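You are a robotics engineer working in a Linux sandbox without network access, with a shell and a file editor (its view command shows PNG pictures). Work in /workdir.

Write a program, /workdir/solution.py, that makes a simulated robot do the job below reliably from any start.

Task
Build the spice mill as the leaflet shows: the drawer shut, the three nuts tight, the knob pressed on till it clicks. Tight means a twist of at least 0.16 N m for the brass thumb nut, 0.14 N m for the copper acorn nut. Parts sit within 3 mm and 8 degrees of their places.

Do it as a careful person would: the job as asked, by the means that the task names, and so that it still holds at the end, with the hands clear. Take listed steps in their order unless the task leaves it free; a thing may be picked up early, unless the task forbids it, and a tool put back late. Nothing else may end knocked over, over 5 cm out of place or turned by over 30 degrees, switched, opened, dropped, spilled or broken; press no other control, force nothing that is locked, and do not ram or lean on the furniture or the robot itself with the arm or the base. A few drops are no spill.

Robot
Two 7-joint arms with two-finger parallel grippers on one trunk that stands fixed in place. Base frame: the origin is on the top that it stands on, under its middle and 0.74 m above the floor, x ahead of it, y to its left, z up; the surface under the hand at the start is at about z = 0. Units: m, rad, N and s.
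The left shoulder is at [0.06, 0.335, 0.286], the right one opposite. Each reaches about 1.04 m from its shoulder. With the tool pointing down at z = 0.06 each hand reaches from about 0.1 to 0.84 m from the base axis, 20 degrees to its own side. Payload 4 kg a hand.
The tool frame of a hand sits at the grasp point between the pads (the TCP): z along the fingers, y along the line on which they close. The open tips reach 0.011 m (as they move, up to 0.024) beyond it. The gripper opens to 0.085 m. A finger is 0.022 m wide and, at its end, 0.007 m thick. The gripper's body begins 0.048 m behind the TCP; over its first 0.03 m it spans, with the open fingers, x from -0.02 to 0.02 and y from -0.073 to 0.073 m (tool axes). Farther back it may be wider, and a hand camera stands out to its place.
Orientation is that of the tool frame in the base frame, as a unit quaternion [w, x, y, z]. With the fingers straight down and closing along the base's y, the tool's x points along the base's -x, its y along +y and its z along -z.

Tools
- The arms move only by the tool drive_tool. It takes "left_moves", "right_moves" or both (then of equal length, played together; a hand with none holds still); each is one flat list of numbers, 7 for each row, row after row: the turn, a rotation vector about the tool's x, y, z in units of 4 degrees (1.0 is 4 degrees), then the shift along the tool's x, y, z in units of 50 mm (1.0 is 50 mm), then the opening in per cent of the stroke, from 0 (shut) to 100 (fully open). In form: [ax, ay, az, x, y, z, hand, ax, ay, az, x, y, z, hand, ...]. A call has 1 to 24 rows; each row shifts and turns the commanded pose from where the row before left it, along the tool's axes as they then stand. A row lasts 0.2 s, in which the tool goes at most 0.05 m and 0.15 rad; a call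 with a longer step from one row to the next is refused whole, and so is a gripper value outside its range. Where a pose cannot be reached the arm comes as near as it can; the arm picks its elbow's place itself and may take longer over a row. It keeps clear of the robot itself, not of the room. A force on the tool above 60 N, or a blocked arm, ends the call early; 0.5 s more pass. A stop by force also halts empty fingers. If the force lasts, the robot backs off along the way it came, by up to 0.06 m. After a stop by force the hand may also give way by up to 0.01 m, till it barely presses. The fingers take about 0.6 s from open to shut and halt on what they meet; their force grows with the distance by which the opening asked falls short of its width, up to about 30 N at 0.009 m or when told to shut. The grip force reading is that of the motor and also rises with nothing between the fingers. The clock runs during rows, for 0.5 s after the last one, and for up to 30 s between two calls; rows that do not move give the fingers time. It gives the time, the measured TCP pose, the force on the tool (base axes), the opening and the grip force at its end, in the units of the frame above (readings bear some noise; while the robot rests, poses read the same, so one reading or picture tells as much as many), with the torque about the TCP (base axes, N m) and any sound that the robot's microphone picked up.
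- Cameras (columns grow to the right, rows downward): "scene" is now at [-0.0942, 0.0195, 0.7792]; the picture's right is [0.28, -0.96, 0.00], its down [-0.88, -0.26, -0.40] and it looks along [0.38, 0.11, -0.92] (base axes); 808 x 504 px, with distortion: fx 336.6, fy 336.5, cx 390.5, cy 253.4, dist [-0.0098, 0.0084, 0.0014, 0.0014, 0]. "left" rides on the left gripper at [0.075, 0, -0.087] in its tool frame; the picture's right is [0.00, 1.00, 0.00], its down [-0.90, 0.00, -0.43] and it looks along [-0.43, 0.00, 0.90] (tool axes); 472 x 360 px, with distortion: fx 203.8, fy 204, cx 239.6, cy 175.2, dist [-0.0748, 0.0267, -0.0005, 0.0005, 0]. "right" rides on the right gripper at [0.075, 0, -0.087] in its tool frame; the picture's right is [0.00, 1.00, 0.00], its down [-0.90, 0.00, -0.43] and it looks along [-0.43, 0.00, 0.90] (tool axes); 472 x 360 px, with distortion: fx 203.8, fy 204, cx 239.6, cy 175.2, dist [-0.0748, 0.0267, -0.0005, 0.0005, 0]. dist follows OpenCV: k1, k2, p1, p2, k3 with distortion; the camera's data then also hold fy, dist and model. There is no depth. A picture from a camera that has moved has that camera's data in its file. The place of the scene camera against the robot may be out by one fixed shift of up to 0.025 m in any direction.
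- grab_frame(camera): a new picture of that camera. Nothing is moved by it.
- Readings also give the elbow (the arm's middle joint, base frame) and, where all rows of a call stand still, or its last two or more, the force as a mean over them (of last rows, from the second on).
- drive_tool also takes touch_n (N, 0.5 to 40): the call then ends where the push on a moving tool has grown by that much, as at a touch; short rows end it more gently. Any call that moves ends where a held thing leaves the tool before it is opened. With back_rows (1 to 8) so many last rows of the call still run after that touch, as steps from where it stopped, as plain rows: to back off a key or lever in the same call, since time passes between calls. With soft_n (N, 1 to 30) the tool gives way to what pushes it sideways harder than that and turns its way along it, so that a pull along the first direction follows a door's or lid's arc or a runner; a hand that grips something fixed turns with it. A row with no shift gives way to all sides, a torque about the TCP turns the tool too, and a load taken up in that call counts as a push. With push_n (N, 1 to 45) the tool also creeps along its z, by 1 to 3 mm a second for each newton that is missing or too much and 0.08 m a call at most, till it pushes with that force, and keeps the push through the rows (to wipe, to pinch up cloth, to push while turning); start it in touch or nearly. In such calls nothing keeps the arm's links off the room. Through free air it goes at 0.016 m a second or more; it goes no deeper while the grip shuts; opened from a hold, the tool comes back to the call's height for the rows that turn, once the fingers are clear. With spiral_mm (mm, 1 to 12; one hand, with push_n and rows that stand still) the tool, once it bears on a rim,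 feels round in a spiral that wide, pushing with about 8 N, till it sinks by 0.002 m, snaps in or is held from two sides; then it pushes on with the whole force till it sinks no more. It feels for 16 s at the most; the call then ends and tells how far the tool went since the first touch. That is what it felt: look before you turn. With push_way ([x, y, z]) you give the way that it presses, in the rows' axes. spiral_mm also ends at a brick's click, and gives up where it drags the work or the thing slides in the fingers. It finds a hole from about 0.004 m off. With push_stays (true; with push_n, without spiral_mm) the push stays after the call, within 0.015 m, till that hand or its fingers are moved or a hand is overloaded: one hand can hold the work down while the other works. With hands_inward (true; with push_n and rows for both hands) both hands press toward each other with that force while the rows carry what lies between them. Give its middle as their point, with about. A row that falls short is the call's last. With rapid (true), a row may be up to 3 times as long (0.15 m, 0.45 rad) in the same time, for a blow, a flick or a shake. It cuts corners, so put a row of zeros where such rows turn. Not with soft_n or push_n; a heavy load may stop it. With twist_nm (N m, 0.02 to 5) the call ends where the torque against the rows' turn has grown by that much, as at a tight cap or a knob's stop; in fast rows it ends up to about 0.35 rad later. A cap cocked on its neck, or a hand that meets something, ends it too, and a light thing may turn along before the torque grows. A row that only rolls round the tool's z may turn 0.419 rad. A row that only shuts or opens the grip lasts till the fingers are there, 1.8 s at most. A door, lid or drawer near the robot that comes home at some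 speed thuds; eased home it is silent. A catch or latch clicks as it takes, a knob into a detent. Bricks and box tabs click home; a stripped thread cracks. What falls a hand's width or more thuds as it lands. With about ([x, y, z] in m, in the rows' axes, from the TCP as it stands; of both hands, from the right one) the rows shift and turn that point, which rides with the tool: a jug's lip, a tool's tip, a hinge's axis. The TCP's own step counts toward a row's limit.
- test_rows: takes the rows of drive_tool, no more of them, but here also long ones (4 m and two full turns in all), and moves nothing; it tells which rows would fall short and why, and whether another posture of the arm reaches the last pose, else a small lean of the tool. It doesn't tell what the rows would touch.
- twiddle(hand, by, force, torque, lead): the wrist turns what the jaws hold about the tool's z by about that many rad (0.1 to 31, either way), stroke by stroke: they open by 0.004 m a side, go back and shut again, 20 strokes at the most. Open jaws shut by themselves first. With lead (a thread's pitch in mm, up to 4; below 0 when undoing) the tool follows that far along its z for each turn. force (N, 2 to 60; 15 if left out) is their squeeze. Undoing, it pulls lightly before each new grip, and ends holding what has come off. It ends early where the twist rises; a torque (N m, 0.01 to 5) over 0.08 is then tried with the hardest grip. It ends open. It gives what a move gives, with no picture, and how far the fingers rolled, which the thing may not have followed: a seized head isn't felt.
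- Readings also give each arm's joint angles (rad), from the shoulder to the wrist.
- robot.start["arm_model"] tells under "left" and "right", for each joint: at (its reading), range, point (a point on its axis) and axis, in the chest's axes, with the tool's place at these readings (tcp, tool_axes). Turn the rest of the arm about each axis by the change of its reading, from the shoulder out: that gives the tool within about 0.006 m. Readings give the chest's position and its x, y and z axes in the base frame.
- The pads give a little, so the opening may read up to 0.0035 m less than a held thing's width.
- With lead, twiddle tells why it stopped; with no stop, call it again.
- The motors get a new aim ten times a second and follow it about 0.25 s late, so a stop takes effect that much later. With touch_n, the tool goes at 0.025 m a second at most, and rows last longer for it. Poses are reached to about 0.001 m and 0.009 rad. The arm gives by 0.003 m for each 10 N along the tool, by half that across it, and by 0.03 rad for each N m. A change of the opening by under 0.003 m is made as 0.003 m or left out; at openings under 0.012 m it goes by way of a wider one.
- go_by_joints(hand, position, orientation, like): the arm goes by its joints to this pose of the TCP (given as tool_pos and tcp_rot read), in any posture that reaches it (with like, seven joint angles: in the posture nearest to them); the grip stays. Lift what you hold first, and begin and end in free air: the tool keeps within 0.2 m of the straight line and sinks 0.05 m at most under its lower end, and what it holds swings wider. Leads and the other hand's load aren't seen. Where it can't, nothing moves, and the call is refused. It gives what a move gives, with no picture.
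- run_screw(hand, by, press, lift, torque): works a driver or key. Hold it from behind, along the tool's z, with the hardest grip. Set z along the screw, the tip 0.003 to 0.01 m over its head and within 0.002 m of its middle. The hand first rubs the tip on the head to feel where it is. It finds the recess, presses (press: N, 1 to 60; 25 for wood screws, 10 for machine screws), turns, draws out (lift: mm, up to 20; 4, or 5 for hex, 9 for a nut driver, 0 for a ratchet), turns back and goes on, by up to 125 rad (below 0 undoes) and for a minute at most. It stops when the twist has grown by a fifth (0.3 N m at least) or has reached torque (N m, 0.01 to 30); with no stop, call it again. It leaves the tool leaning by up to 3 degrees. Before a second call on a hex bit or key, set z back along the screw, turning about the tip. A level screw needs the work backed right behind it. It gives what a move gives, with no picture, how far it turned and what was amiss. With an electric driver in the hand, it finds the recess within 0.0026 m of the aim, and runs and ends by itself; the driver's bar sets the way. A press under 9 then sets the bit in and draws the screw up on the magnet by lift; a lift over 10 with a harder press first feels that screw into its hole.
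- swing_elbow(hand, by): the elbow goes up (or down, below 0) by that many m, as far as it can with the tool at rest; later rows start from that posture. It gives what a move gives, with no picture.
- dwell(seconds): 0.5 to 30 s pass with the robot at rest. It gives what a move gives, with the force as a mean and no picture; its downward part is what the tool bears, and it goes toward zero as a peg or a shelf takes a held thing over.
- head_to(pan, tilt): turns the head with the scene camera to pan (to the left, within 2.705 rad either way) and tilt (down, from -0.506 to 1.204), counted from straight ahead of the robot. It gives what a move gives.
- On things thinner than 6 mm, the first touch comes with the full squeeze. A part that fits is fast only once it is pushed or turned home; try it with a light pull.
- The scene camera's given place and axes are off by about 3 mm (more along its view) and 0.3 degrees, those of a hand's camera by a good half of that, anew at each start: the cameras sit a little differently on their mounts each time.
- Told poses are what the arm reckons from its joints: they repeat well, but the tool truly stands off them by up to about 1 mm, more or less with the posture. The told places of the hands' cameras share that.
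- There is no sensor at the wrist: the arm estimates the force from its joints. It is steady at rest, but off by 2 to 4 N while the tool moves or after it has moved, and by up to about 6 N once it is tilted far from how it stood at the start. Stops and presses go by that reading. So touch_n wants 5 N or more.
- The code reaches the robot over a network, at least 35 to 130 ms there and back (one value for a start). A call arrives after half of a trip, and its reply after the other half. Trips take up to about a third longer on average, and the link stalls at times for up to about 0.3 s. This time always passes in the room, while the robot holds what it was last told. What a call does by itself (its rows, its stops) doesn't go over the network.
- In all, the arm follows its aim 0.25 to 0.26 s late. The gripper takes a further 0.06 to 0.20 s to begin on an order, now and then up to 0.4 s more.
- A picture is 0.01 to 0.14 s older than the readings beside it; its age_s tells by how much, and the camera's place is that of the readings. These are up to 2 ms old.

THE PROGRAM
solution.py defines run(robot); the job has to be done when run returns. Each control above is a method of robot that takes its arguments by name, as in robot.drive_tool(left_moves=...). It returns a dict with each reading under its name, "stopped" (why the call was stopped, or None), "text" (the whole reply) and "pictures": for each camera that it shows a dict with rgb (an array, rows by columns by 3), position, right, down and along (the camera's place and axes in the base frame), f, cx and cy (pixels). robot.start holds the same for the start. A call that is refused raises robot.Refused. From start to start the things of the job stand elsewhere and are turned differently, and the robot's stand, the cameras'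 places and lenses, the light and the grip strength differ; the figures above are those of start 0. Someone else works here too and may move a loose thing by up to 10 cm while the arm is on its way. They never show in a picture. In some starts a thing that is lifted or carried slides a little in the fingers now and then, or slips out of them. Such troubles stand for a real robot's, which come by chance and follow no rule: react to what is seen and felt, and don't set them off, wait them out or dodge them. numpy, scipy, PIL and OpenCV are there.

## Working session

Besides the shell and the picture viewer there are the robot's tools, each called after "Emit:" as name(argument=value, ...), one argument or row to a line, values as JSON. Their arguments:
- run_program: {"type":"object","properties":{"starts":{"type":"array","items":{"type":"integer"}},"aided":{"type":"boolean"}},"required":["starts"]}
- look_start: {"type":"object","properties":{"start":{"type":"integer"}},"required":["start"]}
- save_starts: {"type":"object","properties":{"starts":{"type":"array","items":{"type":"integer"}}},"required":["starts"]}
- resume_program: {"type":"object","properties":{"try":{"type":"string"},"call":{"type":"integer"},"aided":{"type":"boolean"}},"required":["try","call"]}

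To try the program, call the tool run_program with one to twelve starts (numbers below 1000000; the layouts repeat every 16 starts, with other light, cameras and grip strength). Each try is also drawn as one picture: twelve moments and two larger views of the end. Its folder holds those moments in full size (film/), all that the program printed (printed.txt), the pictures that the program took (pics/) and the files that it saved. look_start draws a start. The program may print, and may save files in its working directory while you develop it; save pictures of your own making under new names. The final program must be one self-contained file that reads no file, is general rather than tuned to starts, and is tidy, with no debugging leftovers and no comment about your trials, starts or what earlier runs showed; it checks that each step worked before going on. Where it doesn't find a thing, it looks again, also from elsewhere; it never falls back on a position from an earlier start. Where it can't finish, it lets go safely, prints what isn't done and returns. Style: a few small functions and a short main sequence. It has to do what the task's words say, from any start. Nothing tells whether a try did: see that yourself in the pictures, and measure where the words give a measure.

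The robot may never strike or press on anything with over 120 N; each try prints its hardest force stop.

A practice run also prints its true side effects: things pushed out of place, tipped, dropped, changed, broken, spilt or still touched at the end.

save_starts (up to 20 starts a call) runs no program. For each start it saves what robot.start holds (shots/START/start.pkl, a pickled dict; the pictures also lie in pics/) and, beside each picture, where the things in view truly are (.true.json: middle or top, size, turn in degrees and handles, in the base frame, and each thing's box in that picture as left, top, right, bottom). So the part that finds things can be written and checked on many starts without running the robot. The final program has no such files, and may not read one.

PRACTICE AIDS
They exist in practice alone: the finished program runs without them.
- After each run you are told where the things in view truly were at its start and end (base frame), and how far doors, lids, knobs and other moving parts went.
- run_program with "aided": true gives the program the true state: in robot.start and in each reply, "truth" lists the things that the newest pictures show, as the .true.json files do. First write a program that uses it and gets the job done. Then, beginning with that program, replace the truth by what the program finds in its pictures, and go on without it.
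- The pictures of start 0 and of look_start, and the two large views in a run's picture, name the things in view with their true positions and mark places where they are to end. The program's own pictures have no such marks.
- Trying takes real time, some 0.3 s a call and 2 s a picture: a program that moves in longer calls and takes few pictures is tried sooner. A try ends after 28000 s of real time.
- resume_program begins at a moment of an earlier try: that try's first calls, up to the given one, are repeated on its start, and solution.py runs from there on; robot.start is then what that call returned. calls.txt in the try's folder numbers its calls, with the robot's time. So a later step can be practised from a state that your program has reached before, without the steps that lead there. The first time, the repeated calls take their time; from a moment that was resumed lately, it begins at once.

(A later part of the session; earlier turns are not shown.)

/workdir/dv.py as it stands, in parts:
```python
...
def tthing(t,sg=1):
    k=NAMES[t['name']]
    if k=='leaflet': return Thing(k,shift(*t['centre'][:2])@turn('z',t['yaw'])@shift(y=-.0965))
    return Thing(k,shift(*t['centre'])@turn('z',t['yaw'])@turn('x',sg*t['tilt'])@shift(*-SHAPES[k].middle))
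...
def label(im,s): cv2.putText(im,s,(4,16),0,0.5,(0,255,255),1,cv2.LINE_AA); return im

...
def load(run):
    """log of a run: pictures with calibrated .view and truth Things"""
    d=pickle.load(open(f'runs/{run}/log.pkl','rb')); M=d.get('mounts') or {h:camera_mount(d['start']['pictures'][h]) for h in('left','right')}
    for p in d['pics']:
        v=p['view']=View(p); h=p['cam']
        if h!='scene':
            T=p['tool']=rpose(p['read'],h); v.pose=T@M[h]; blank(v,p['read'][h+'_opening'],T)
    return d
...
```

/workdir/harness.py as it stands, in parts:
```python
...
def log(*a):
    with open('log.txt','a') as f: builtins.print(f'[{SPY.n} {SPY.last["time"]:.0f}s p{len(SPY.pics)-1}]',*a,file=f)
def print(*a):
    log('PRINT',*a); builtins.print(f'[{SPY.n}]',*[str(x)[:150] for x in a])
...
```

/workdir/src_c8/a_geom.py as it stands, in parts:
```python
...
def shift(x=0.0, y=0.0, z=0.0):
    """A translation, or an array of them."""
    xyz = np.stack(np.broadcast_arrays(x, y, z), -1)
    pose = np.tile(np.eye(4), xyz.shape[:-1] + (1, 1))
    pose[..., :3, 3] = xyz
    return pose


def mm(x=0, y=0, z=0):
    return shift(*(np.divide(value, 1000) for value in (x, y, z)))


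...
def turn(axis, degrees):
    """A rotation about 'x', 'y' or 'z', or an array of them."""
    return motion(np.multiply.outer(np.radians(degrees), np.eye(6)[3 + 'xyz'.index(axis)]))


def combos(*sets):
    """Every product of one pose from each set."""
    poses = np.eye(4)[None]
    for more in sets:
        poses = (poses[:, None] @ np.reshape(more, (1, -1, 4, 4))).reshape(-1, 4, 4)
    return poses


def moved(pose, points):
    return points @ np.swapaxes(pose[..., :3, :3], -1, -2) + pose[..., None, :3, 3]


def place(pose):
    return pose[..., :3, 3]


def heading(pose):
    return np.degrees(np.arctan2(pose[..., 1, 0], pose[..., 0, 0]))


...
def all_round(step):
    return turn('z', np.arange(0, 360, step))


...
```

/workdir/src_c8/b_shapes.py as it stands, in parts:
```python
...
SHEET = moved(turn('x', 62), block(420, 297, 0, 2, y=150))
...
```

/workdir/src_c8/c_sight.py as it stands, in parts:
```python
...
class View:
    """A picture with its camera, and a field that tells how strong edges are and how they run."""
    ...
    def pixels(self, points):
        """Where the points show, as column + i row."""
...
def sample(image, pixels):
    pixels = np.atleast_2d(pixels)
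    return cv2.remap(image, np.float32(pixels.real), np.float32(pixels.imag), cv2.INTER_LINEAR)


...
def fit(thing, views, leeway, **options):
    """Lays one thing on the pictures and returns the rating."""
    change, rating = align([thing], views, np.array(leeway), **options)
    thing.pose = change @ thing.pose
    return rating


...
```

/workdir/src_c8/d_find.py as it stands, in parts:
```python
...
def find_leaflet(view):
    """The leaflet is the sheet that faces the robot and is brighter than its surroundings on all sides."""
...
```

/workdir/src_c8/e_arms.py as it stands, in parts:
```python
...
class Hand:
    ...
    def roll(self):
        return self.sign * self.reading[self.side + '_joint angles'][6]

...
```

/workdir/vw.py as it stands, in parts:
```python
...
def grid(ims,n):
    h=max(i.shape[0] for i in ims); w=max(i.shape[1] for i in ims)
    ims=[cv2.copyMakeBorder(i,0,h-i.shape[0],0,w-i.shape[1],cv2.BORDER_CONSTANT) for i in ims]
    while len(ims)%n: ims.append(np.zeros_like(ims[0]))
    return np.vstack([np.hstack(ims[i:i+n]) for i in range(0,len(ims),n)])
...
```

View /workdir/runs/034_start63/film.png

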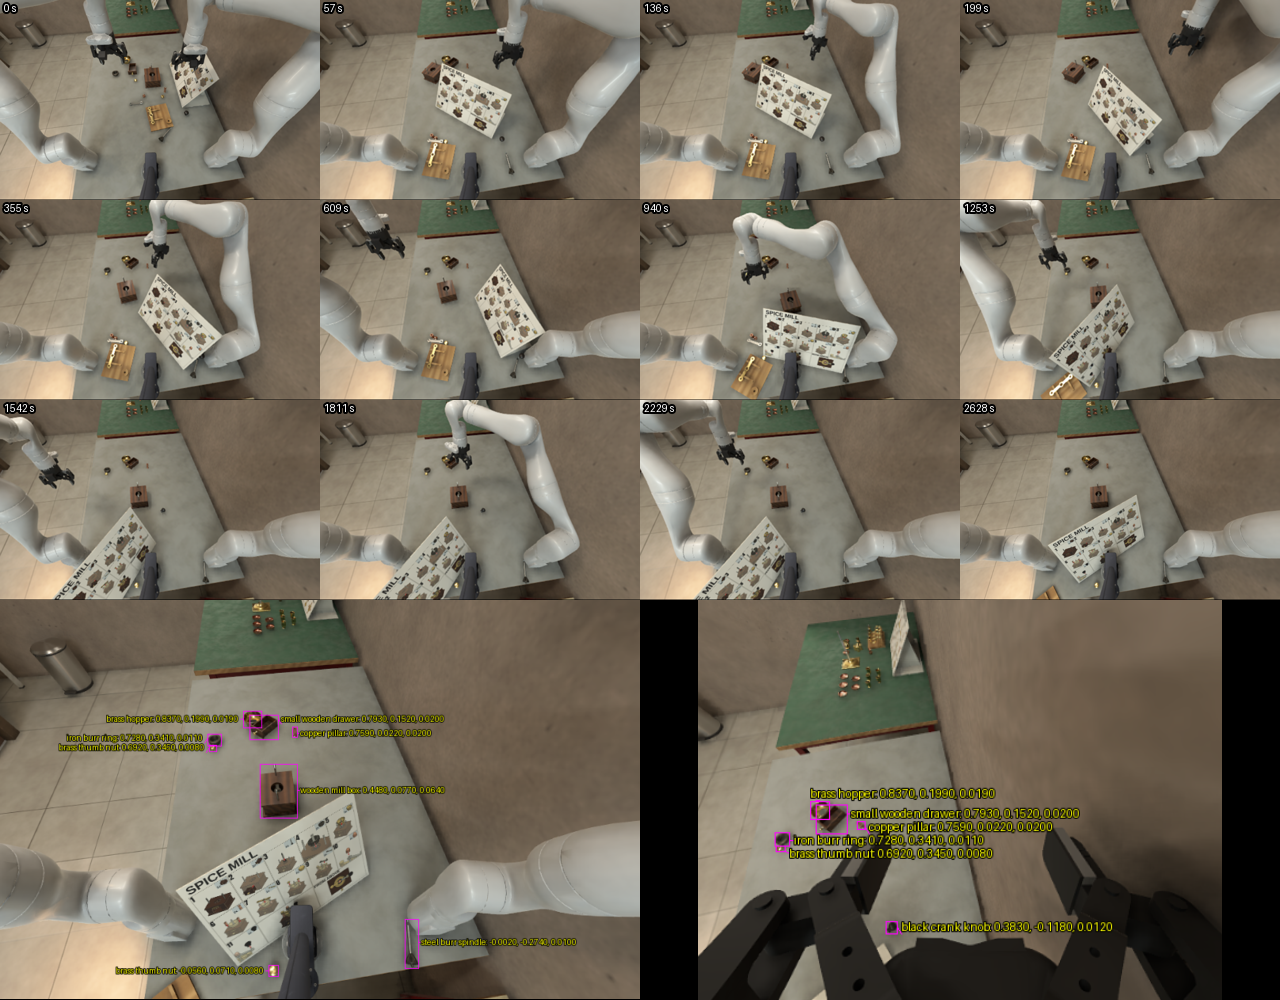

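```bash
cd /workdir && cat dv.py; ls shots | tr '\n' ' '; cat > t37.py <<'E'
from dv import *
L=pickle.load(open('runs/034_start63/log.pkl','rb'))
p=L['start']['pictures']['scene']; v=View(p)
t=find_leaflet(v); print(t.middle,heading(t.pose),fit(t,[v],(0.002,0.002,0.001,0,0,0.01)))
im=p['rgb'].copy(); px=v.pixels(moved(t.pose,SHEET[1])); cv2.polylines(im,[np.int32(np.c_[px.real,px.imag])],True,(255,0,0),1)
cv2.imwrite('v/a.png',cv2.resize(im[...,::-1],None,fx=1.5,fy=1.5))
print(L['start']['head pan, tilt'],L['start']['left_tool_pos'],L['start']['right_tool_pos'])
E
python t37.py
```

```text
import os; os.environ["OPENBLAS_NUM_THREADS"]="1"; os.environ["OMP_NUM_THREADS"]="1"; import cv2; cv2.setNumThreads(1)
import sys,glob,pickle,time,json
for f in sorted(glob.glob('/workdir/src/[a-y]*.py')): exec(compile(open(f).read(),f,'exec'))
from vw import gam,bgr,grid,up
np.set_printoptions(precision=4,suppress=True,linewidth=170)
NAMES={'wooden mill box':'box','small wooden drawer':'drawer','steel burr spindle':'spindle','iron burr ring':'ring','brass hopper':'hopper','brass bridge bar':'bridge','copper pillar':'pillar','steel crank':'crank','brass thumb nut':'thumb nut','copper acorn nut':'acorn nut','black crank knob':'knob','wooden parts board':'board','leaflet':'leaflet'}
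def tthing(t,sg=1):
    k=NAMES[t['name']]
    if k=='leaflet': return Thing(k,shift(*t['centre'][:2])@turn('z',t['yaw'])@shift(y=-.0965))
    return Thing(k,shift(*t['centre'])@turn('z',t['yaw'])@turn('x',sg*t['tilt'])@shift(*-SHAPES[k].middle))
def draw(p,v,things,others=(),f=4,size=None,col=(0,255,0),centre=None):
    E=[expected_edges(t,v,others) for t in things]; pt=np.concatenate([e[0] for e in E]); w=np.concatenate([e[2] for e in E])
    px=v.pixels(pt); c=v.pixels(things[0].middle if centre is None else centre)
    if size is None:
        r=max(14,1.25*max(abs((px-c).real).max(),abs((px-c).imag).max())) if len(px) else 50; size=380; f=size/2/r
    M=np.float32([[f,0,size/2-f*c.real],[0,f,size/2-f*c.imag]])
    im=cv2.warpAffine(gam(bgr(p),0.75),M,(size,size),flags=cv2.INTER_CUBIC)
    for q in (px-c)*f+size/2*(1+1j): cv2.circle(im,(int(q.real*8),int(q.imag*8)),6,col,-1,cv2.LINE_AA,3)
    return im
def label(im,s): cv2.putText(im,s,(4,16),0,0.5,(0,255,255),1,cv2.LINE_AA); return im

def rpose(d,h):
    q=list(d[h+'_tcp_rot']); T=shift(*d[h+'_tool_pos']); T[:3,:3]=Rotation.from_quat(q[1:]+q[:1]).as_matrix(); return T
def shot(s):
    d=pickle.load(open(f'shots/{s}/start.pkl','rb')); P=[d['pictures'][c] for c in('scene','left','right')]; V=[View(P[0])]
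    for h,p in zip(('left','right'),P[1:]):
        v=View(p); v.pose=rpose(d,h)@camera_mount(p); V.append(v)
        blank(v,.0853,rpose(d,h))
    T={}
    for c in('scene','left','right'):
        for t in json.load(open(f'shots/{s}/pics/000_{c}.true.json'))['things']: T[t['name'],tuple(t['centre'])]=t
    return d,P,V,list(T.values())

def load(run):
    """log of a run: pictures with calibrated .view and truth Things"""
    d=pickle.load(open(f'runs/{run}/log.pkl','rb')); M=d.get('mounts') or {h:camera_mount(d['start']['pictures'][h]) for h in('left','right')}
    for p in d['pics']:
        v=p['view']=View(p); h=p['cam']
        if h!='scene':
            T=p['tool']=rpose(p['read'],h); v.pose=T@M[h]; blank(v,p['read'][h+'_opening'],T)
    return d
def truths(pics):
    T={}
    for p in pics:
        for t in p['truth'] or []:
            if t['name'] in NAMES and not any(k[0]==t['name'] and norm(np.subtract(k[1],t['centre']))<.004 for k in T): T[t['name'],tuple(t['centre'])]=t
    return [tthing(t) for t in T.values()]
SURV=sorted([r[5:] for r in glob.glob('runs/02[34]_start*')],key=lambda r:int(r[9:]))

def blank(v,w,T): v.free &= v.clear_of(np.concatenate([moved(T, quads(grid)) for grid in hand_solids(w)[:4]]))
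0 1 10 11 12 13 14 15 16 17 18 19 2 20 21 22 23 24 25 26 27 28 29 3 30 31 4 5 6 7 8 9 [0.7132 0.0194 0.133 ] -83.43949777664366 0.2958604418768397
[-0.024, 0.993] [0.4279, 0.1684, 0.3585] [0.4225, -0.1802, 0.3142]
```

View /workdir/v/a.png

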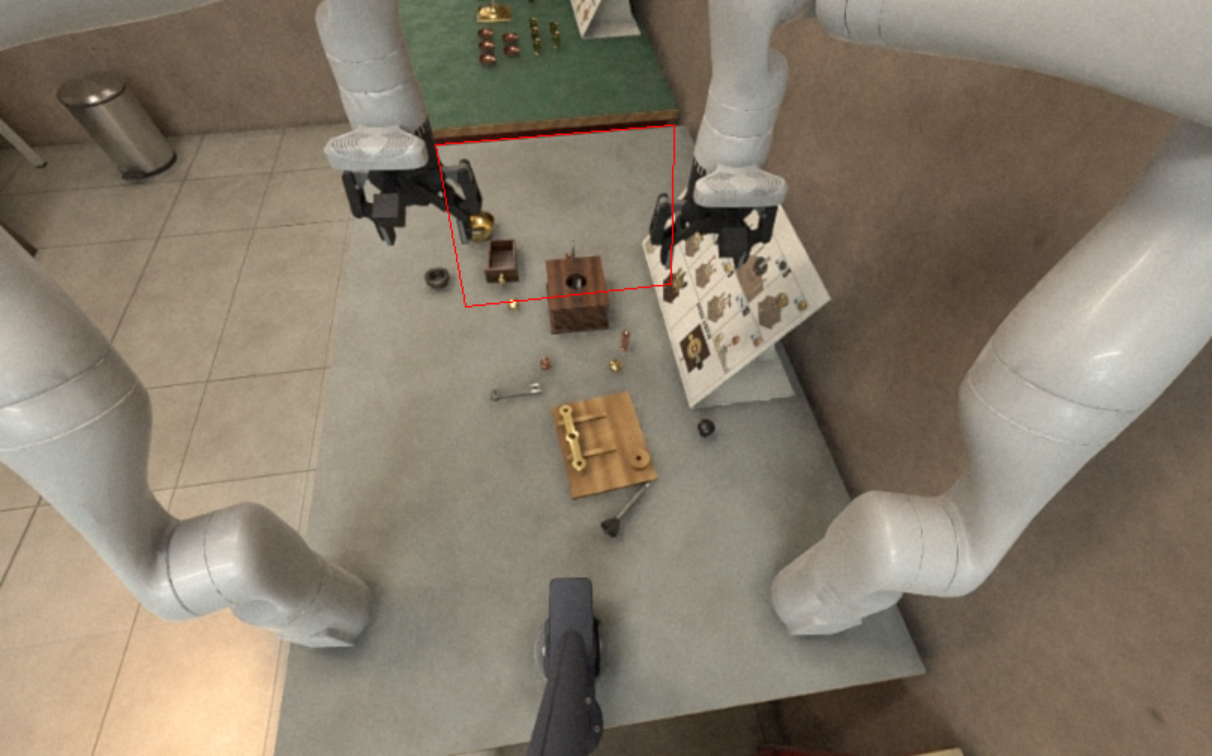

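Emit:
save_starts(
  starts=[1008,1009,1010,1011,1012,1013,1014,1015,1016,1017,1018,1019,1020,1021,1022,1023,1035,1039,1051,1055],
)

```text
shots/1008: start.pkl, pics/000_scene.true.json, pics/000_right.true.json, pics/000_left.true.json
shots/1009: start.pkl, pics/000_scene.true.json, pics/000_right.true.json, pics/000_left.true.json
shots/1010: start.pkl, pics/000_scene.true.json, pics/000_right.true.json, pics/000_left.true.json
shots/1011: start.pkl, pics/000_scene.true.json, pics/000_right.true.json, pics/000_left.true.json
shots/1012: start.pkl, pics/000_scene.true.json, pics/000_right.true.json, pics/000_left.true.json
shots/1013: start.pkl, pics/000_scene.true.json, pics/000_right.true.json, pics/000_left.true.json
shots/1014: start.pkl, pics/000_scene.true.json, pics/000_right.true.json, pics/000_left.true.json
shots/1015: start.pkl, pics/000_scene.true.json, pics/000_right.true.json, pics/000_left.true.json
shots/1016: start.pkl, pics/000_scene.true.json, pics/000_right.true.json, pics/000_left.true.json
shots/1017: start.pkl, pics/000_scene.true.json, pics/000_right.true.json, pics/000_left.true.json
shots/1018: start.pkl, pics/000_scene.true.json, pics/000_right.true.json, pics/000_left.true.json
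shots/1019: start.pkl, pics/000_scene.true.json, pics/000_right.true.json, pics/000_left.true.json
shots/1020: start.pkl, pics/000_scene.true.json, pics/000_right.true.json, pics/000_left.true.json
shots/1021: start.pkl, pics/000_scene.true.json, pics/000_right.true.json, pics/000_left.true.json
shots/1022: start.pkl, pics/000_scene.true.json, pics/000_right.true.json, pics/000_left.true.json
shots/1023: start.pkl, pics/000_scene.true.json, pics/000_right.true.json, pics/000_left.true.json
shots/1035: start.pkl, pics/000_scene.true.json, pics/000_right.true.json, pics/000_left.true.json
shots/1039: start.pkl, pics/000_scene.true.json, pics/000_right.true.json, pics/000_left.true.json
shots/1051: start.pkl, pics/000_scene.true.json, pics/000_right.true.json, pics/000_left.true.json
shots/1055: start.pkl, pics/000_scene.true.json, pics/000_right.true.json, pics/000_left.true.json
```

Emit:
save_starts(
  starts=[1067,1071,1083,1087,1099,1103,1115,1119,1131,1135,1147,1151,1163,1167,1179,1183,1195,1199,1211,1215],
)

```text
shots/1067: start.pkl, pics/000_scene.true.json, pics/000_right.true.json, pics/000_left.true.json
shots/1071: start.pkl, pics/000_scene.true.json, pics/000_right.true.json, pics/000_left.true.json
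shots/1083: start.pkl, pics/000_scene.true.json, pics/000_right.true.json, pics/000_left.true.json
shots/1087: start.pkl, pics/000_scene.true.json, pics/000_right.true.json, pics/000_left.true.json
shots/1099: start.pkl, pics/000_scene.true.json, pics/000_right.true.json, pics/000_left.true.json
shots/1103: start.pkl, pics/000_scene.true.json, pics/000_right.true.json, pics/000_left.true.json
shots/1115: start.pkl, pics/000_scene.true.json, pics/000_right.true.json, pics/000_left.true.json
shots/1119: start.pkl, pics/000_scene.true.json, pics/000_right.true.json, pics/000_left.true.json
shots/1131: start.pkl, pics/000_scene.true.json, pics/000_right.true.json, pics/000_left.true.json
shots/1135: start.pkl, pics/000_scene.true.json, pics/000_right.true.json, pics/000_left.true.json
shots/1147: start.pkl, pics/000_scene.true.json, pics/000_right.true.json, pics/000_left.true.json
shots/1151: start.pkl, pics/000_scene.true.json, pics/000_right.true.json, pics/000_left.true.json
shots/1163: start.pkl, pics/000_scene.true.json, pics/000_right.true.json, pics/000_left.true.json
shots/1167: start.pkl, pics/000_scene.true.json, pics/000_right.true.json, pics/000_left.true.json
shots/1179: start.pkl, pics/000_scene.true.json, pics/000_right.true.json, pics/000_left.true.json
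shots/1183: start.pkl, pics/000_scene.true.json, pics/000_right.true.json, pics/000_left.true.json
shots/1195: start.pkl, pics/000_scene.true.json, pics/000_right.true.json, pics/000_left.true.json
shots/1199: start.pkl, pics/000_scene.true.json, pics/000_right.true.json, pics/000_left.true.json
shots/1211: start.pkl, pics/000_scene.true.json, pics/000_right.true.json, pics/000_left.true.json
shots/1215: start.pkl, pics/000_scene.true.json, pics/000_right.true.json, pics/000_left.true.json
```

Emit:
save_starts(
  starts=[1216,1217,1218,1219,1220,1221,1222,1223,1224,1225,1226,1228,1229,1230,1232,1233,1234,1235,1236,1237],
)

```text
shots/1216: start.pkl, pics/000_scene.true.json, pics/000_right.true.json, pics/000_left.true.json
shots/1217: start.pkl, pics/000_scene.true.json, pics/000_right.true.json, pics/000_left.true.json
shots/1218: start.pkl, pics/000_scene.true.json, pics/000_right.true.json, pics/000_left.true.json
shots/1219: start.pkl, pics/000_scene.true.json, pics/000_right.true.json, pics/000_left.true.json
shots/1220: start.pkl, pics/000_scene.true.json, pics/000_right.true.json, pics/000_left.true.json
shots/1221: start.pkl, pics/000_scene.true.json, pics/000_right.true.json, pics/000_left.true.json
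shots/1222: start.pkl, pics/000_scene.true.json, pics/000_right.true.json, pics/000_left.true.json
shots/1223: start.pkl, pics/000_scene.true.json, pics/000_right.true.json, pics/000_left.true.json
shots/1224: start.pkl, pics/000_scene.true.json, pics/000_right.true.json, pics/000_left.true.json
shots/1225: start.pkl, pics/000_scene.true.json, pics/000_right.true.json, pics/000_left.true.json
shots/1226: start.pkl, pics/000_scene.true.json, pics/000_right.true.json, pics/000_left.true.json
shots/1228: start.pkl, pics/000_scene.true.json, pics/000_right.true.json, pics/000_left.true.json
shots/1229: start.pkl, pics/000_scene.true.json, pics/000_right.true.json, pics/000_left.true.json
shots/1230: start.pkl, pics/000_scene.true.json, pics/000_right.true.json, pics/000_left.true.json
shots/1232: start.pkl, pics/000_scene.true.json, pics/000_right.true.json, pics/000_left.true.json
shots/1233: start.pkl, pics/000_scene.true.json, pics/000_right.true.json, pics/000_left.true.json
shots/1234: start.pkl, pics/000_scene.true.json, pics/000_right.true.json, pics/000_left.true.json
shots/1235: start.pkl, pics/000_scene.true.json, pics/000_right.true.json, pics/000_left.true.json
shots/1236: start.pkl, pics/000_scene.true.json, pics/000_right.true.json, pics/000_left.true.json
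shots/1237: start.pkl, pics/000_scene.true.json, pics/000_right.true.json, pics/000_left.true.json
```

```bash
cd /workdir && cat > t38.py <<'E'
# collect start pictures with the true leaflet
from dv import *
D={}
for s in sorted(int(x) for x in os.listdir('shots')):
    d=pickle.load(open(f'shots/{s}/start.pkl','rb'))
    T=[t for c in('scene','left','right') for t in json.load(open(f'shots/{s}/pics/000_{c}.true.json'))['things'] if t['name']=='leaflet']
    D[s]=(d,tthing(T[0]).pose if T else None)
for r in glob.glob('runs/03[234]_start*'):
    s=int(r.split('start')[1])
    if s in D or not os.path.exists(r+'/log.pkl'): continue
    d=pickle.load(open(r+'/log.pkl','rb'))['start']; T=[t for t in d.get('truth') or [] if t['name']=='leaflet']
    if T: D[s]=(d,tthing(T[0]).pose)
pickle.dump(D,open('leaf.pkl','wb')); print(len(D),[s for s in D if D[s][1] is None])
ims=[]; acc=[]
u,v=np.meshgrid(np.arange(-230,231,2),np.arange(320,-21,-2)); pts=moved(turn('x',62),np.dstack([u,v,0*u+2]).reshape(-1,3)/1000)
for s,(d,T) in D.items():
    p=d['pictures']['scene']; V=View(p); px=V.pixels(moved(T,pts)).reshape(u.shape)
    im=sample(p['rgb'],px); acc.append(im)
    if s%16 in(11,15) and len(ims)<15 or s<8: ims.append(label(im[...,::-1].copy(),str(s)))
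m=np.uint8(np.median(acc,0))[...,::-1]; ims.append(m)
cv2.imwrite('v/a.png',grid(ims,5)); cv2.imwrite('v/b.png',cv2.resize(m,None,fx=4,fy=4))
for k in range(16): print(k,[(s,*place(T)[:2].round(2),round(heading(T))) for s,(d,T) in D.items() if s%16==k][:3].__repr__().replace('np.float64',''))
E
python t38.py
```

```text
117 [1013]Traceback (most recent call last):
  File "/workdir/t38.py", line 17, in <module>
    p=d['pictures']['scene']; V=View(p); px=V.pixels(moved(T,pts)).reshape(u.shape)
                                                     ~~~~~^^^^^^^
  File "/workdir/src/a_geom.py", line 60, in moved
    return points @ np.swapaxes(pose[..., :3, :3], -1, -2) + pose[..., None, :3, 3]
                                ~~~~^^^^^^^^^^^^^
TypeError: 'NoneType' object is not subscriptable
```

View /workdir/v/a.png

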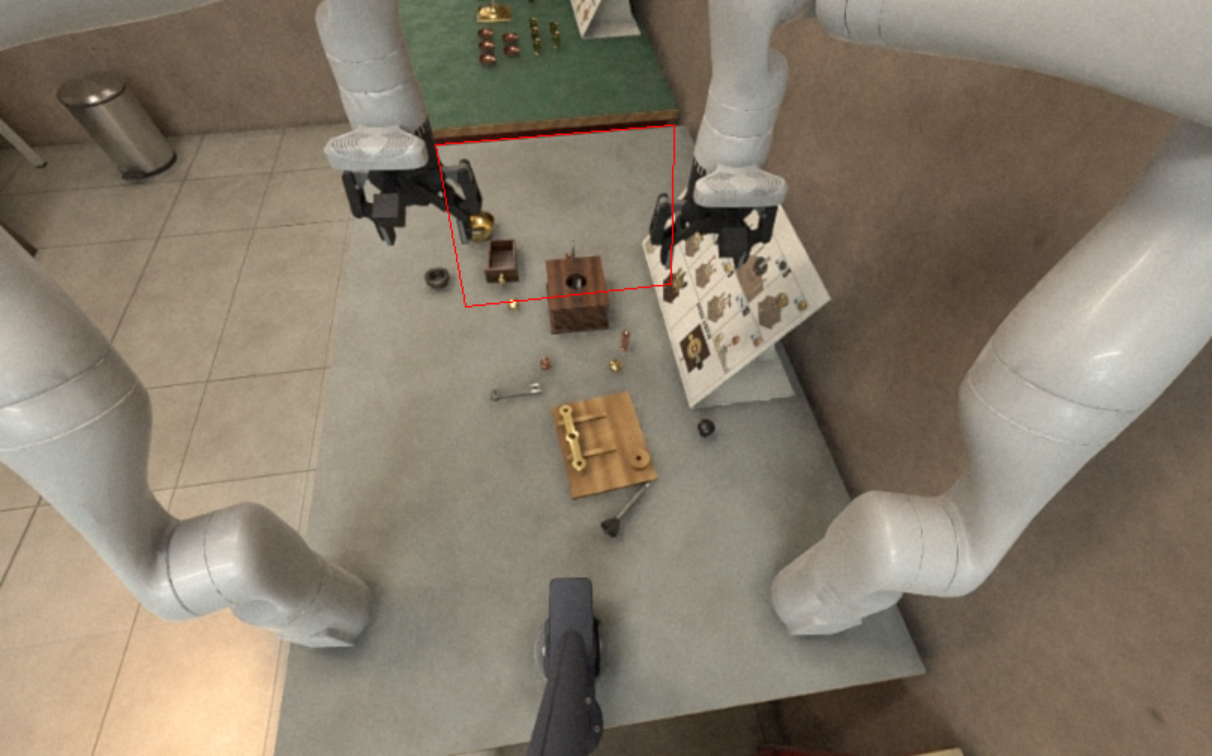

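View /workdir/v/b.png

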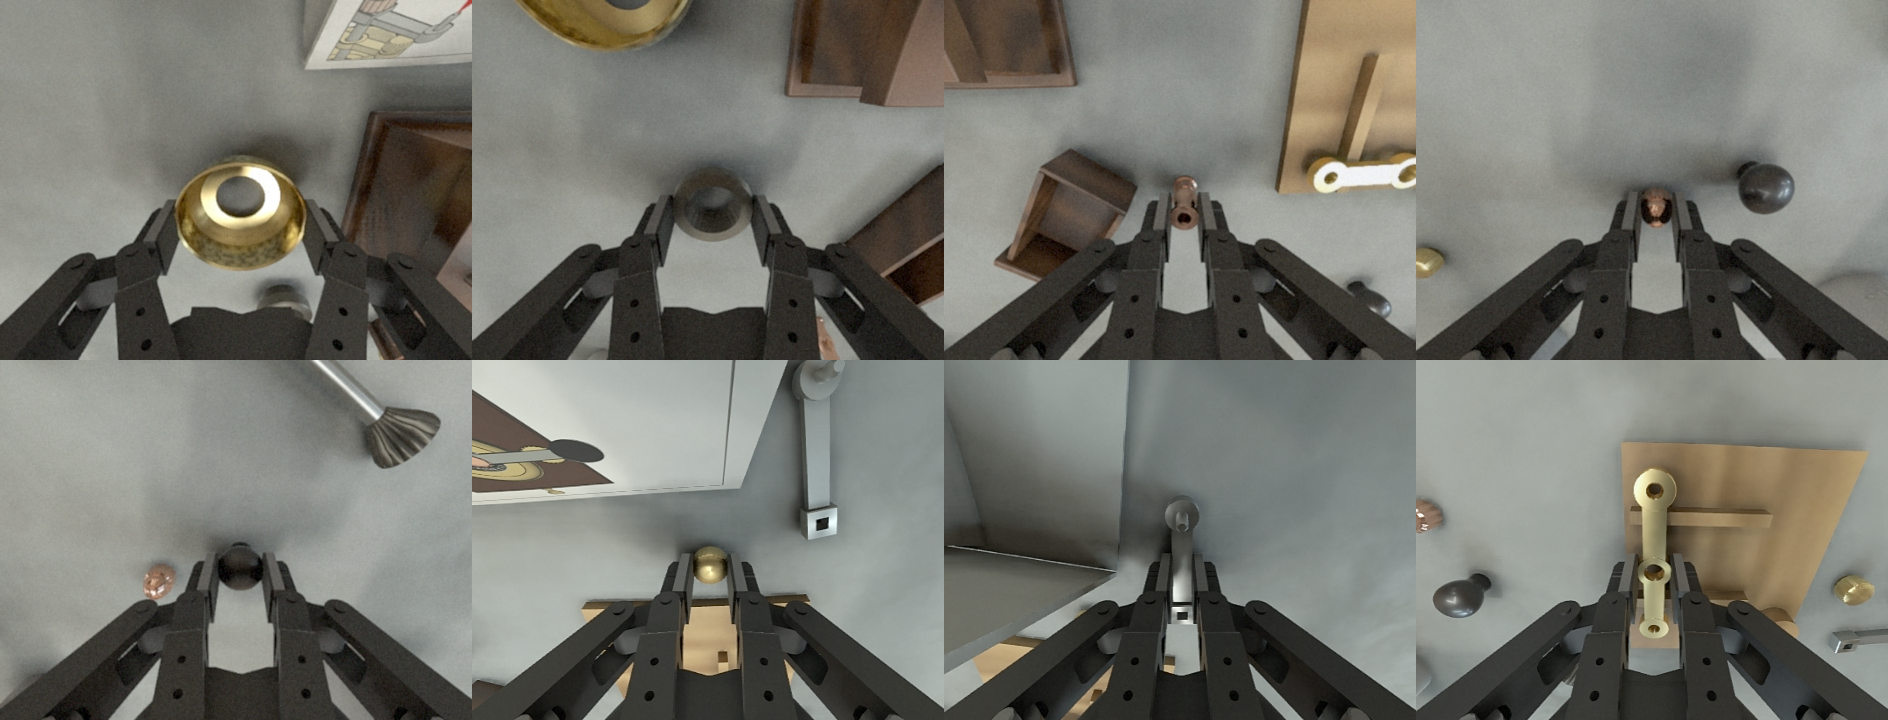

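```bash
cd /workdir && sed -i 's/^for s,(d,T) in D.items():/D={s:x for s,x in D.items() if x[1] is not None}\nfor s,(d,T) in D.items():/' t38.py && python t38.py && python - <<'E'
import cv2,numpy as np
a=[cv2.imread(f'/workdir/shots/1013/pics/000_{c}.png') for c in('scene','left','right')]
r=np.vstack([cv2.resize(x,(330,252)) for x in a[1:]]); cv2.imwrite('/workdir/v/c.png',np.hstack([cv2.resize(a[0],(808,504)),r]))
E
```

```text
117 [1013]
0 [(0, (0.51), (0.21), -89), (16, (0.51), (0.21), -89), (1008, (0.51), (0.21), -89)]
1 [(1, (0.57), (-0.09), -88), (17, (0.57), (-0.09), -88), (1009, (0.57), (-0.09), -88)]
2 [(2, (0.53), (0.11), -95), (18, (0.53), (0.11), -95), (1010, (0.53), (0.11), -95)]
3 [(3, (0.53), (0.01), -79), (19, (0.53), (0.01), -79), (1011, (0.53), (0.01), -79)]
4 [(4, (0.57), (0.08), -97), (20, (0.57), (0.08), -97), (1012, (0.57), (0.08), -97)]
5 [(5, (0.56), (0.16), -100), (21, (0.56), (0.16), -100), (1221, (0.56), (0.16), -100)]
6 [(6, (0.52), (0.13), -81), (22, (0.52), (0.13), -81), (1014, (0.52), (0.13), -81)]
7 [(7, (0.58), (0.15), -95), (23, (0.58), (0.15), -95), (1015, (0.58), (0.15), -95)]
8 [(8, (0.49), (0.32), -82), (24, (0.49), (0.32), -82), (1016, (0.49), (0.32), -82)]
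9 [(9, (0.57), (-0.04), -76), (25, (0.57), (-0.04), -76), (1017, (0.57), (-0.04), -76)]
10 [(10, (0.55), (-0.05), -88), (26, (0.55), (-0.05), -88), (1018, (0.55), (-0.05), -88)]
11 [(11, (0.4), (0.3), 10), (27, (0.4), (0.3), 10), (1019, (0.4), (0.3), 10)]
12 [(12, (0.56), (0.09), -91), (28, (0.56), (0.09), -91), (1020, (0.56), (0.09), -91)]
13 [(13, (0.54), (0.01), -87), (29, (0.54), (0.01), -87), (1021, (0.54), (0.01), -87)]
14 [(14, (0.51), (-0.06), -101), (30, (0.51), (-0.06), -101), (1022, (0.51), (-0.06), -101)]
15 [(15, (0.58), (-0.18), -173), (31, (0.58), (-0.18), -173), (1023, (0.58), (-0.18), -173)]
```

View /workdir/v/a.png

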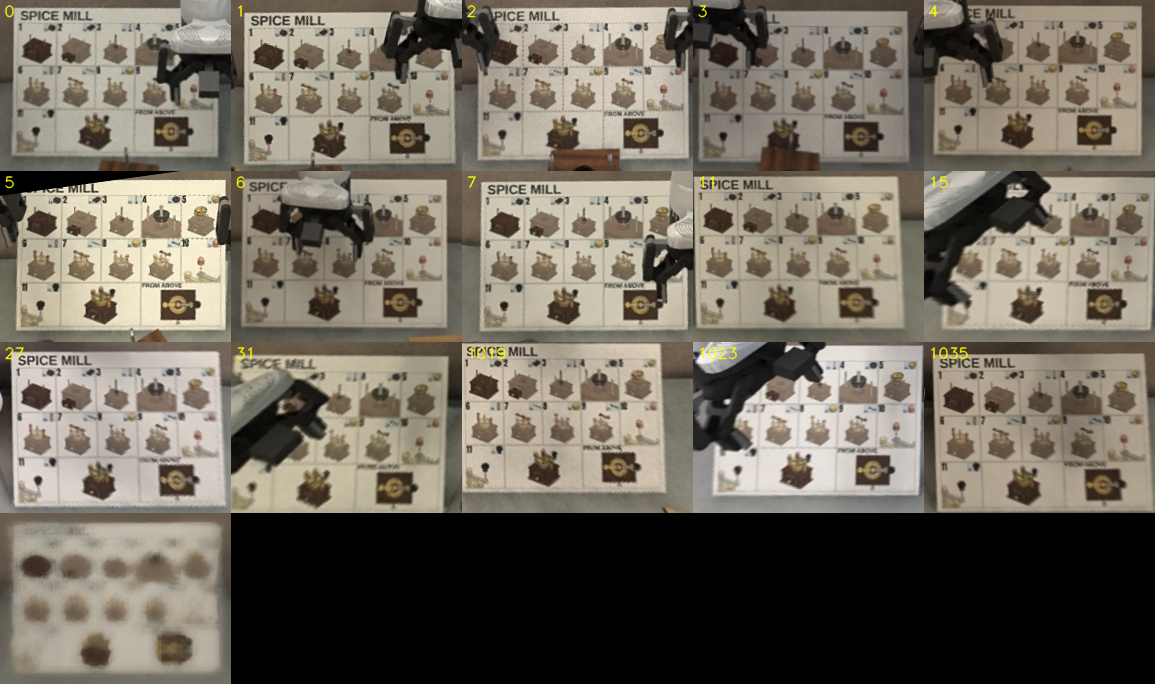

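View /workdir/v/b.png

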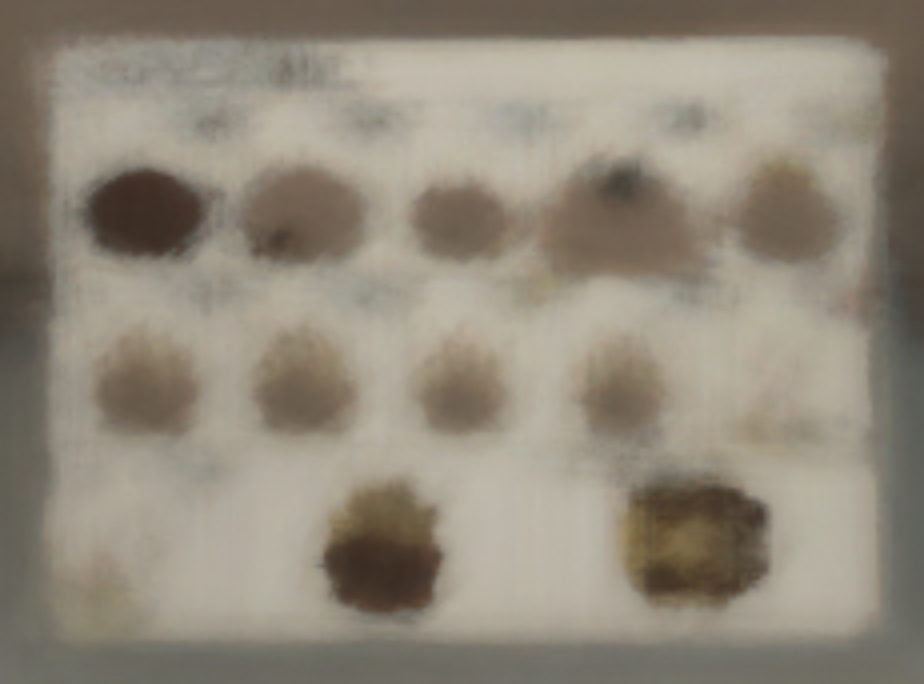

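View /workdir/v/c.png

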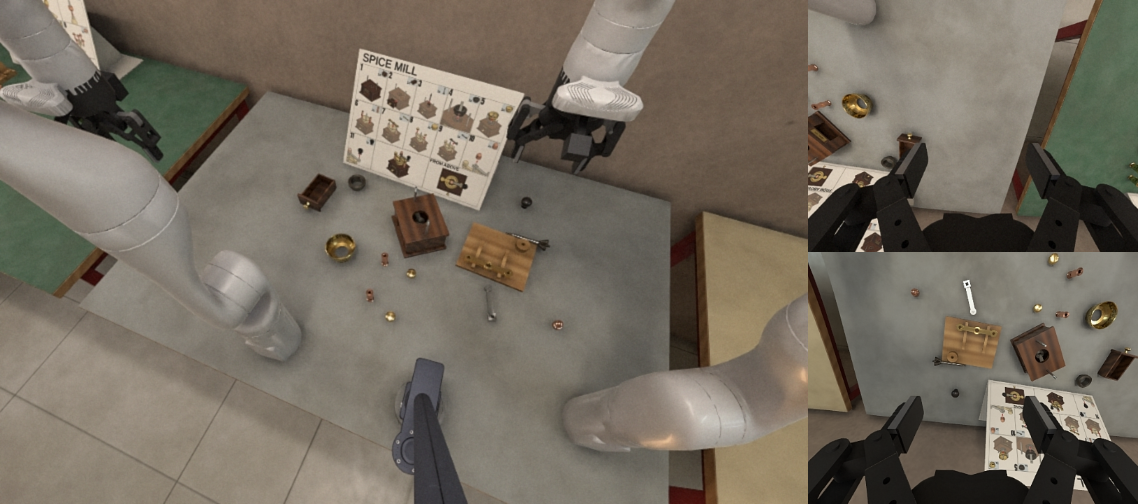

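```bash
cd /workdir && cat > t39.py <<'E'
from dv import *
from multiprocessing import Pool
D=pickle.load(open('leaf.pkl','rb')); D[1013]=(D[1013][0],D[5][1])
DRAWINGS = turn('x', 62) @ mm([-158, -79, 0, 81, 163, -158, -79, 0, 80, -39, 118], 5 * [212] + 4 * [122] + [40, 45], 2)
def one(s):
    d,T=D[s]; view=View(d['pictures']['scene']); t0=time.time()
    poses = np.float32(combos(shift(*np.mgrid[0.1:1:0.015, -0.7:0.7:0.015]), all_round(4)))
    poses = poses[(place(poses) * poses[:, :3, 1]).sum(1) > 0.05]
    light=cv2.GaussianBlur(view.colour[..., 0], (0, 0), 1.5)
    P=np.float32(place(combos(DRAWINGS, mm([0,41,-41,0,0],[0,0,0,42,-36])))); score=[]
    for some in np.array_split(poses,20):
        L=sample(light,view.pixels(moved(some,P))).reshape(len(some),-1,5)
        score.extend(np.clip(L[...,1:].min(2)-L[...,0],0,0.15).mean(1)/0.15)
    score=np.array(score); rel=inv(T)@poses; near=(norm(place(rel),axis=1)<0.06)&(abs(heading(rel))<15)
    far=(norm(place(rel),axis=1)>0.2)|(abs(heading(rel))>40)
    b=rel[score.argmax()]; f=rel[~near][score[~near].argmax()]
    return s,score[near].max(),score[~near].max(),score[far].max(),*place(b)[:2]*1000,heading(b),*place(f)[:2]*1000,heading(f),time.time()-t0
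R=np.array(Pool(2).map(one,sorted(D),1)); np.set_printoptions(precision=2)
print(R[np.argsort(R[:,1]-R[:,2])[:15]]); print(R.min(0),R.max(0),np.median(R,0),sep='\n')
E
time python t39.py
```

```text
[[1039.      0.39    0.54    0.54  239.2    67.13   73.    239.2    67.13   73.      1.08]
 [1199.      0.51    0.64    0.55  153.79  -13.06   -3.    153.79  -13.06   -3.      0.99]
 [  63.      0.43    0.53    0.53   60.55   89.07   53.     60.55   89.07   53.      1.32]
 [  31.      0.48    0.57    0.46  155.62    1.83    9.    155.62    1.83    9.      1.11]
 [1103.      0.45    0.55    0.55  255.92   80.19   73.    255.92   80.19   73.      1.12]
 [1167.      0.45    0.53    0.49  140.73    3.66   -3.    140.73    3.66   -3.      0.95]
 [  47.      0.47    0.55    0.55 -167.21 -411.91  145.   -167.21 -411.91  145.      1.38]
 [1183.      0.41    0.48    0.48  161.11   46.49   89.    161.11   46.49   89.      1.07]
 [1119.      0.5     0.52    0.51   27.38  -57.99   29.     27.38  -57.99   29.      1.31]
 [1071.      0.51    0.52    0.52  114.88  -83.84  105.    114.88  -83.84  105.      1.28]
 [1151.      0.57    0.57    0.57   75.43   87.24   93.     75.43   87.24   93.      1.06]
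 [  15.      0.67    0.67    0.51   19.8     3.39    5.     96.07    9.14    5.      1.07]
 [1012.      0.64    0.63    0.46   -2.23  -16.62   -3.    161.54    3.49    5.      1.18]
 [1087.      0.56    0.55    0.55  -23.04   23.77    1.    241.03   82.02   73.      1.09]
 [  23.      0.66    0.64    0.55  -14.58  -12.18   -5.     12.69   20.32   15.      1.23]]
[   0.      0.39    0.48    0.46 -167.21 -411.91   -9.   -167.21 -411.91  -50.      0.92]
[1237.      1.      0.78    0.73  255.92   89.07  145.    255.92  107.97  145.      1.48]
[1009.      0.82    0.64    0.54    0.36   -0.84   -0.     74.91    1.22    2.      1.09]
real	1m8.901s
user	2m10.331s
sys	0m3.923s
```

```bash
cd /workdir && python - <<'E'
s=open('t39.py').read()
a=s.index("    P=np.float32"); b=s.index("    score=np.array(score)")
s=s[:a]+'''    ink=place(combos(DRAWINGS, mm([-8,8])))
    paper=place(turn('x',62)@np.r_[mm([-120,-40,40,125,190],110),mm([-120,-90,10,35,60,180],40),mm([0,60,120,180],280),mm([-120,-38],228)])
    border = np.linspace(SHEET[1], np.roll(SHEET[1], 1, 0), 5, endpoint=False).reshape(-1, 3)
    outside=border+0.1*(border-SHEET[0,0]); score=[]
    for some in np.array_split(poses,20):
        I,P,O=(sample(light,view.pixels(moved(some,np.float32(x)))) for x in (ink,paper,outside))
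        white=np.percentile(P,65,1,keepdims=True)
        score.extend(np.clip((white-I)/0.25,0,1).mean(1)*np.exp(-((P-white)/0.12)**2).mean(1)*np.clip((white-O)/0.15,0,1).mean(1))
'''+s[b:]
open('t39.py','w').write(s)
E
time python t39.py
```

```text
[[  23.      0.64    0.63    0.46  -15.89    2.76    3.    -28.22  -28.43  -17.      1.17]
 [1119.      0.51    0.5     0.5   -24.86    8.88   -7.   -211.36  213.13   -3.      1.32]
 [  28.      0.62    0.59    0.48  -15.34    1.22   -9.   -150.06  -16.14    3.      1.17]
 [1009.      0.63    0.6     0.49   10.54   -2.93    4.   -155.41  -27.15   -0.      1.31]
 [  48.      0.7     0.65    0.44   -5.04  -20.43   -3.   -155.02  -17.81   -3.      1.09]
 [  62.      0.66    0.61    0.43   21.13   14.02    5.   -140.84  -17.47    5.      1.11]
 [1022.      0.68    0.63    0.42    3.54   25.88    9.     21.13   14.02   17.      1.28]
 [  56.      0.66    0.61    0.45  -16.64   14.01    2.    117.04   -4.78  -10.      0.89]
 [1015.      0.78    0.72    0.51  -17.2    17.7    -5.    -29.53  -13.49  -17.      1.15]
 [  12.      0.7     0.64    0.47   -0.6    16.48   -1.   -135.06  -15.87    3.      1.  ]
 [  54.      0.63    0.56    0.42    0.57  -14.96   -3.   -135.11   -8.66   13.      0.94]
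 [  49.      0.76    0.68    0.48   -3.93   12.59   12.   -169.88  -11.64   -0.      0.94]
 [1010.      0.68    0.59    0.5   -15.89    2.76   -1.   -149.07  -23.95    3.      1.12]
 [1071.      0.49    0.41    0.41  -13.63  -22.73    5.     75.43   87.24   61.      1.29]
 [   1.      0.74    0.65    0.4    11.06   12.06    4.     26.05   11.54   16.      1.16]]
[   0.      0.49    0.41    0.38  -30.83  -22.73  -11.   -211.36  -44.15  -42.      0.86]
[1237.      0.95    0.72    0.52   27.92   32.64   12.    176.43  213.13  105.      1.4 ]
[1009.      0.76    0.58    0.45   -0.6     7.75    1.    -29.53   -1.49    2.      1.11]
real	1m8.452s
user	2m9.484s
sys	0m3.214s
```

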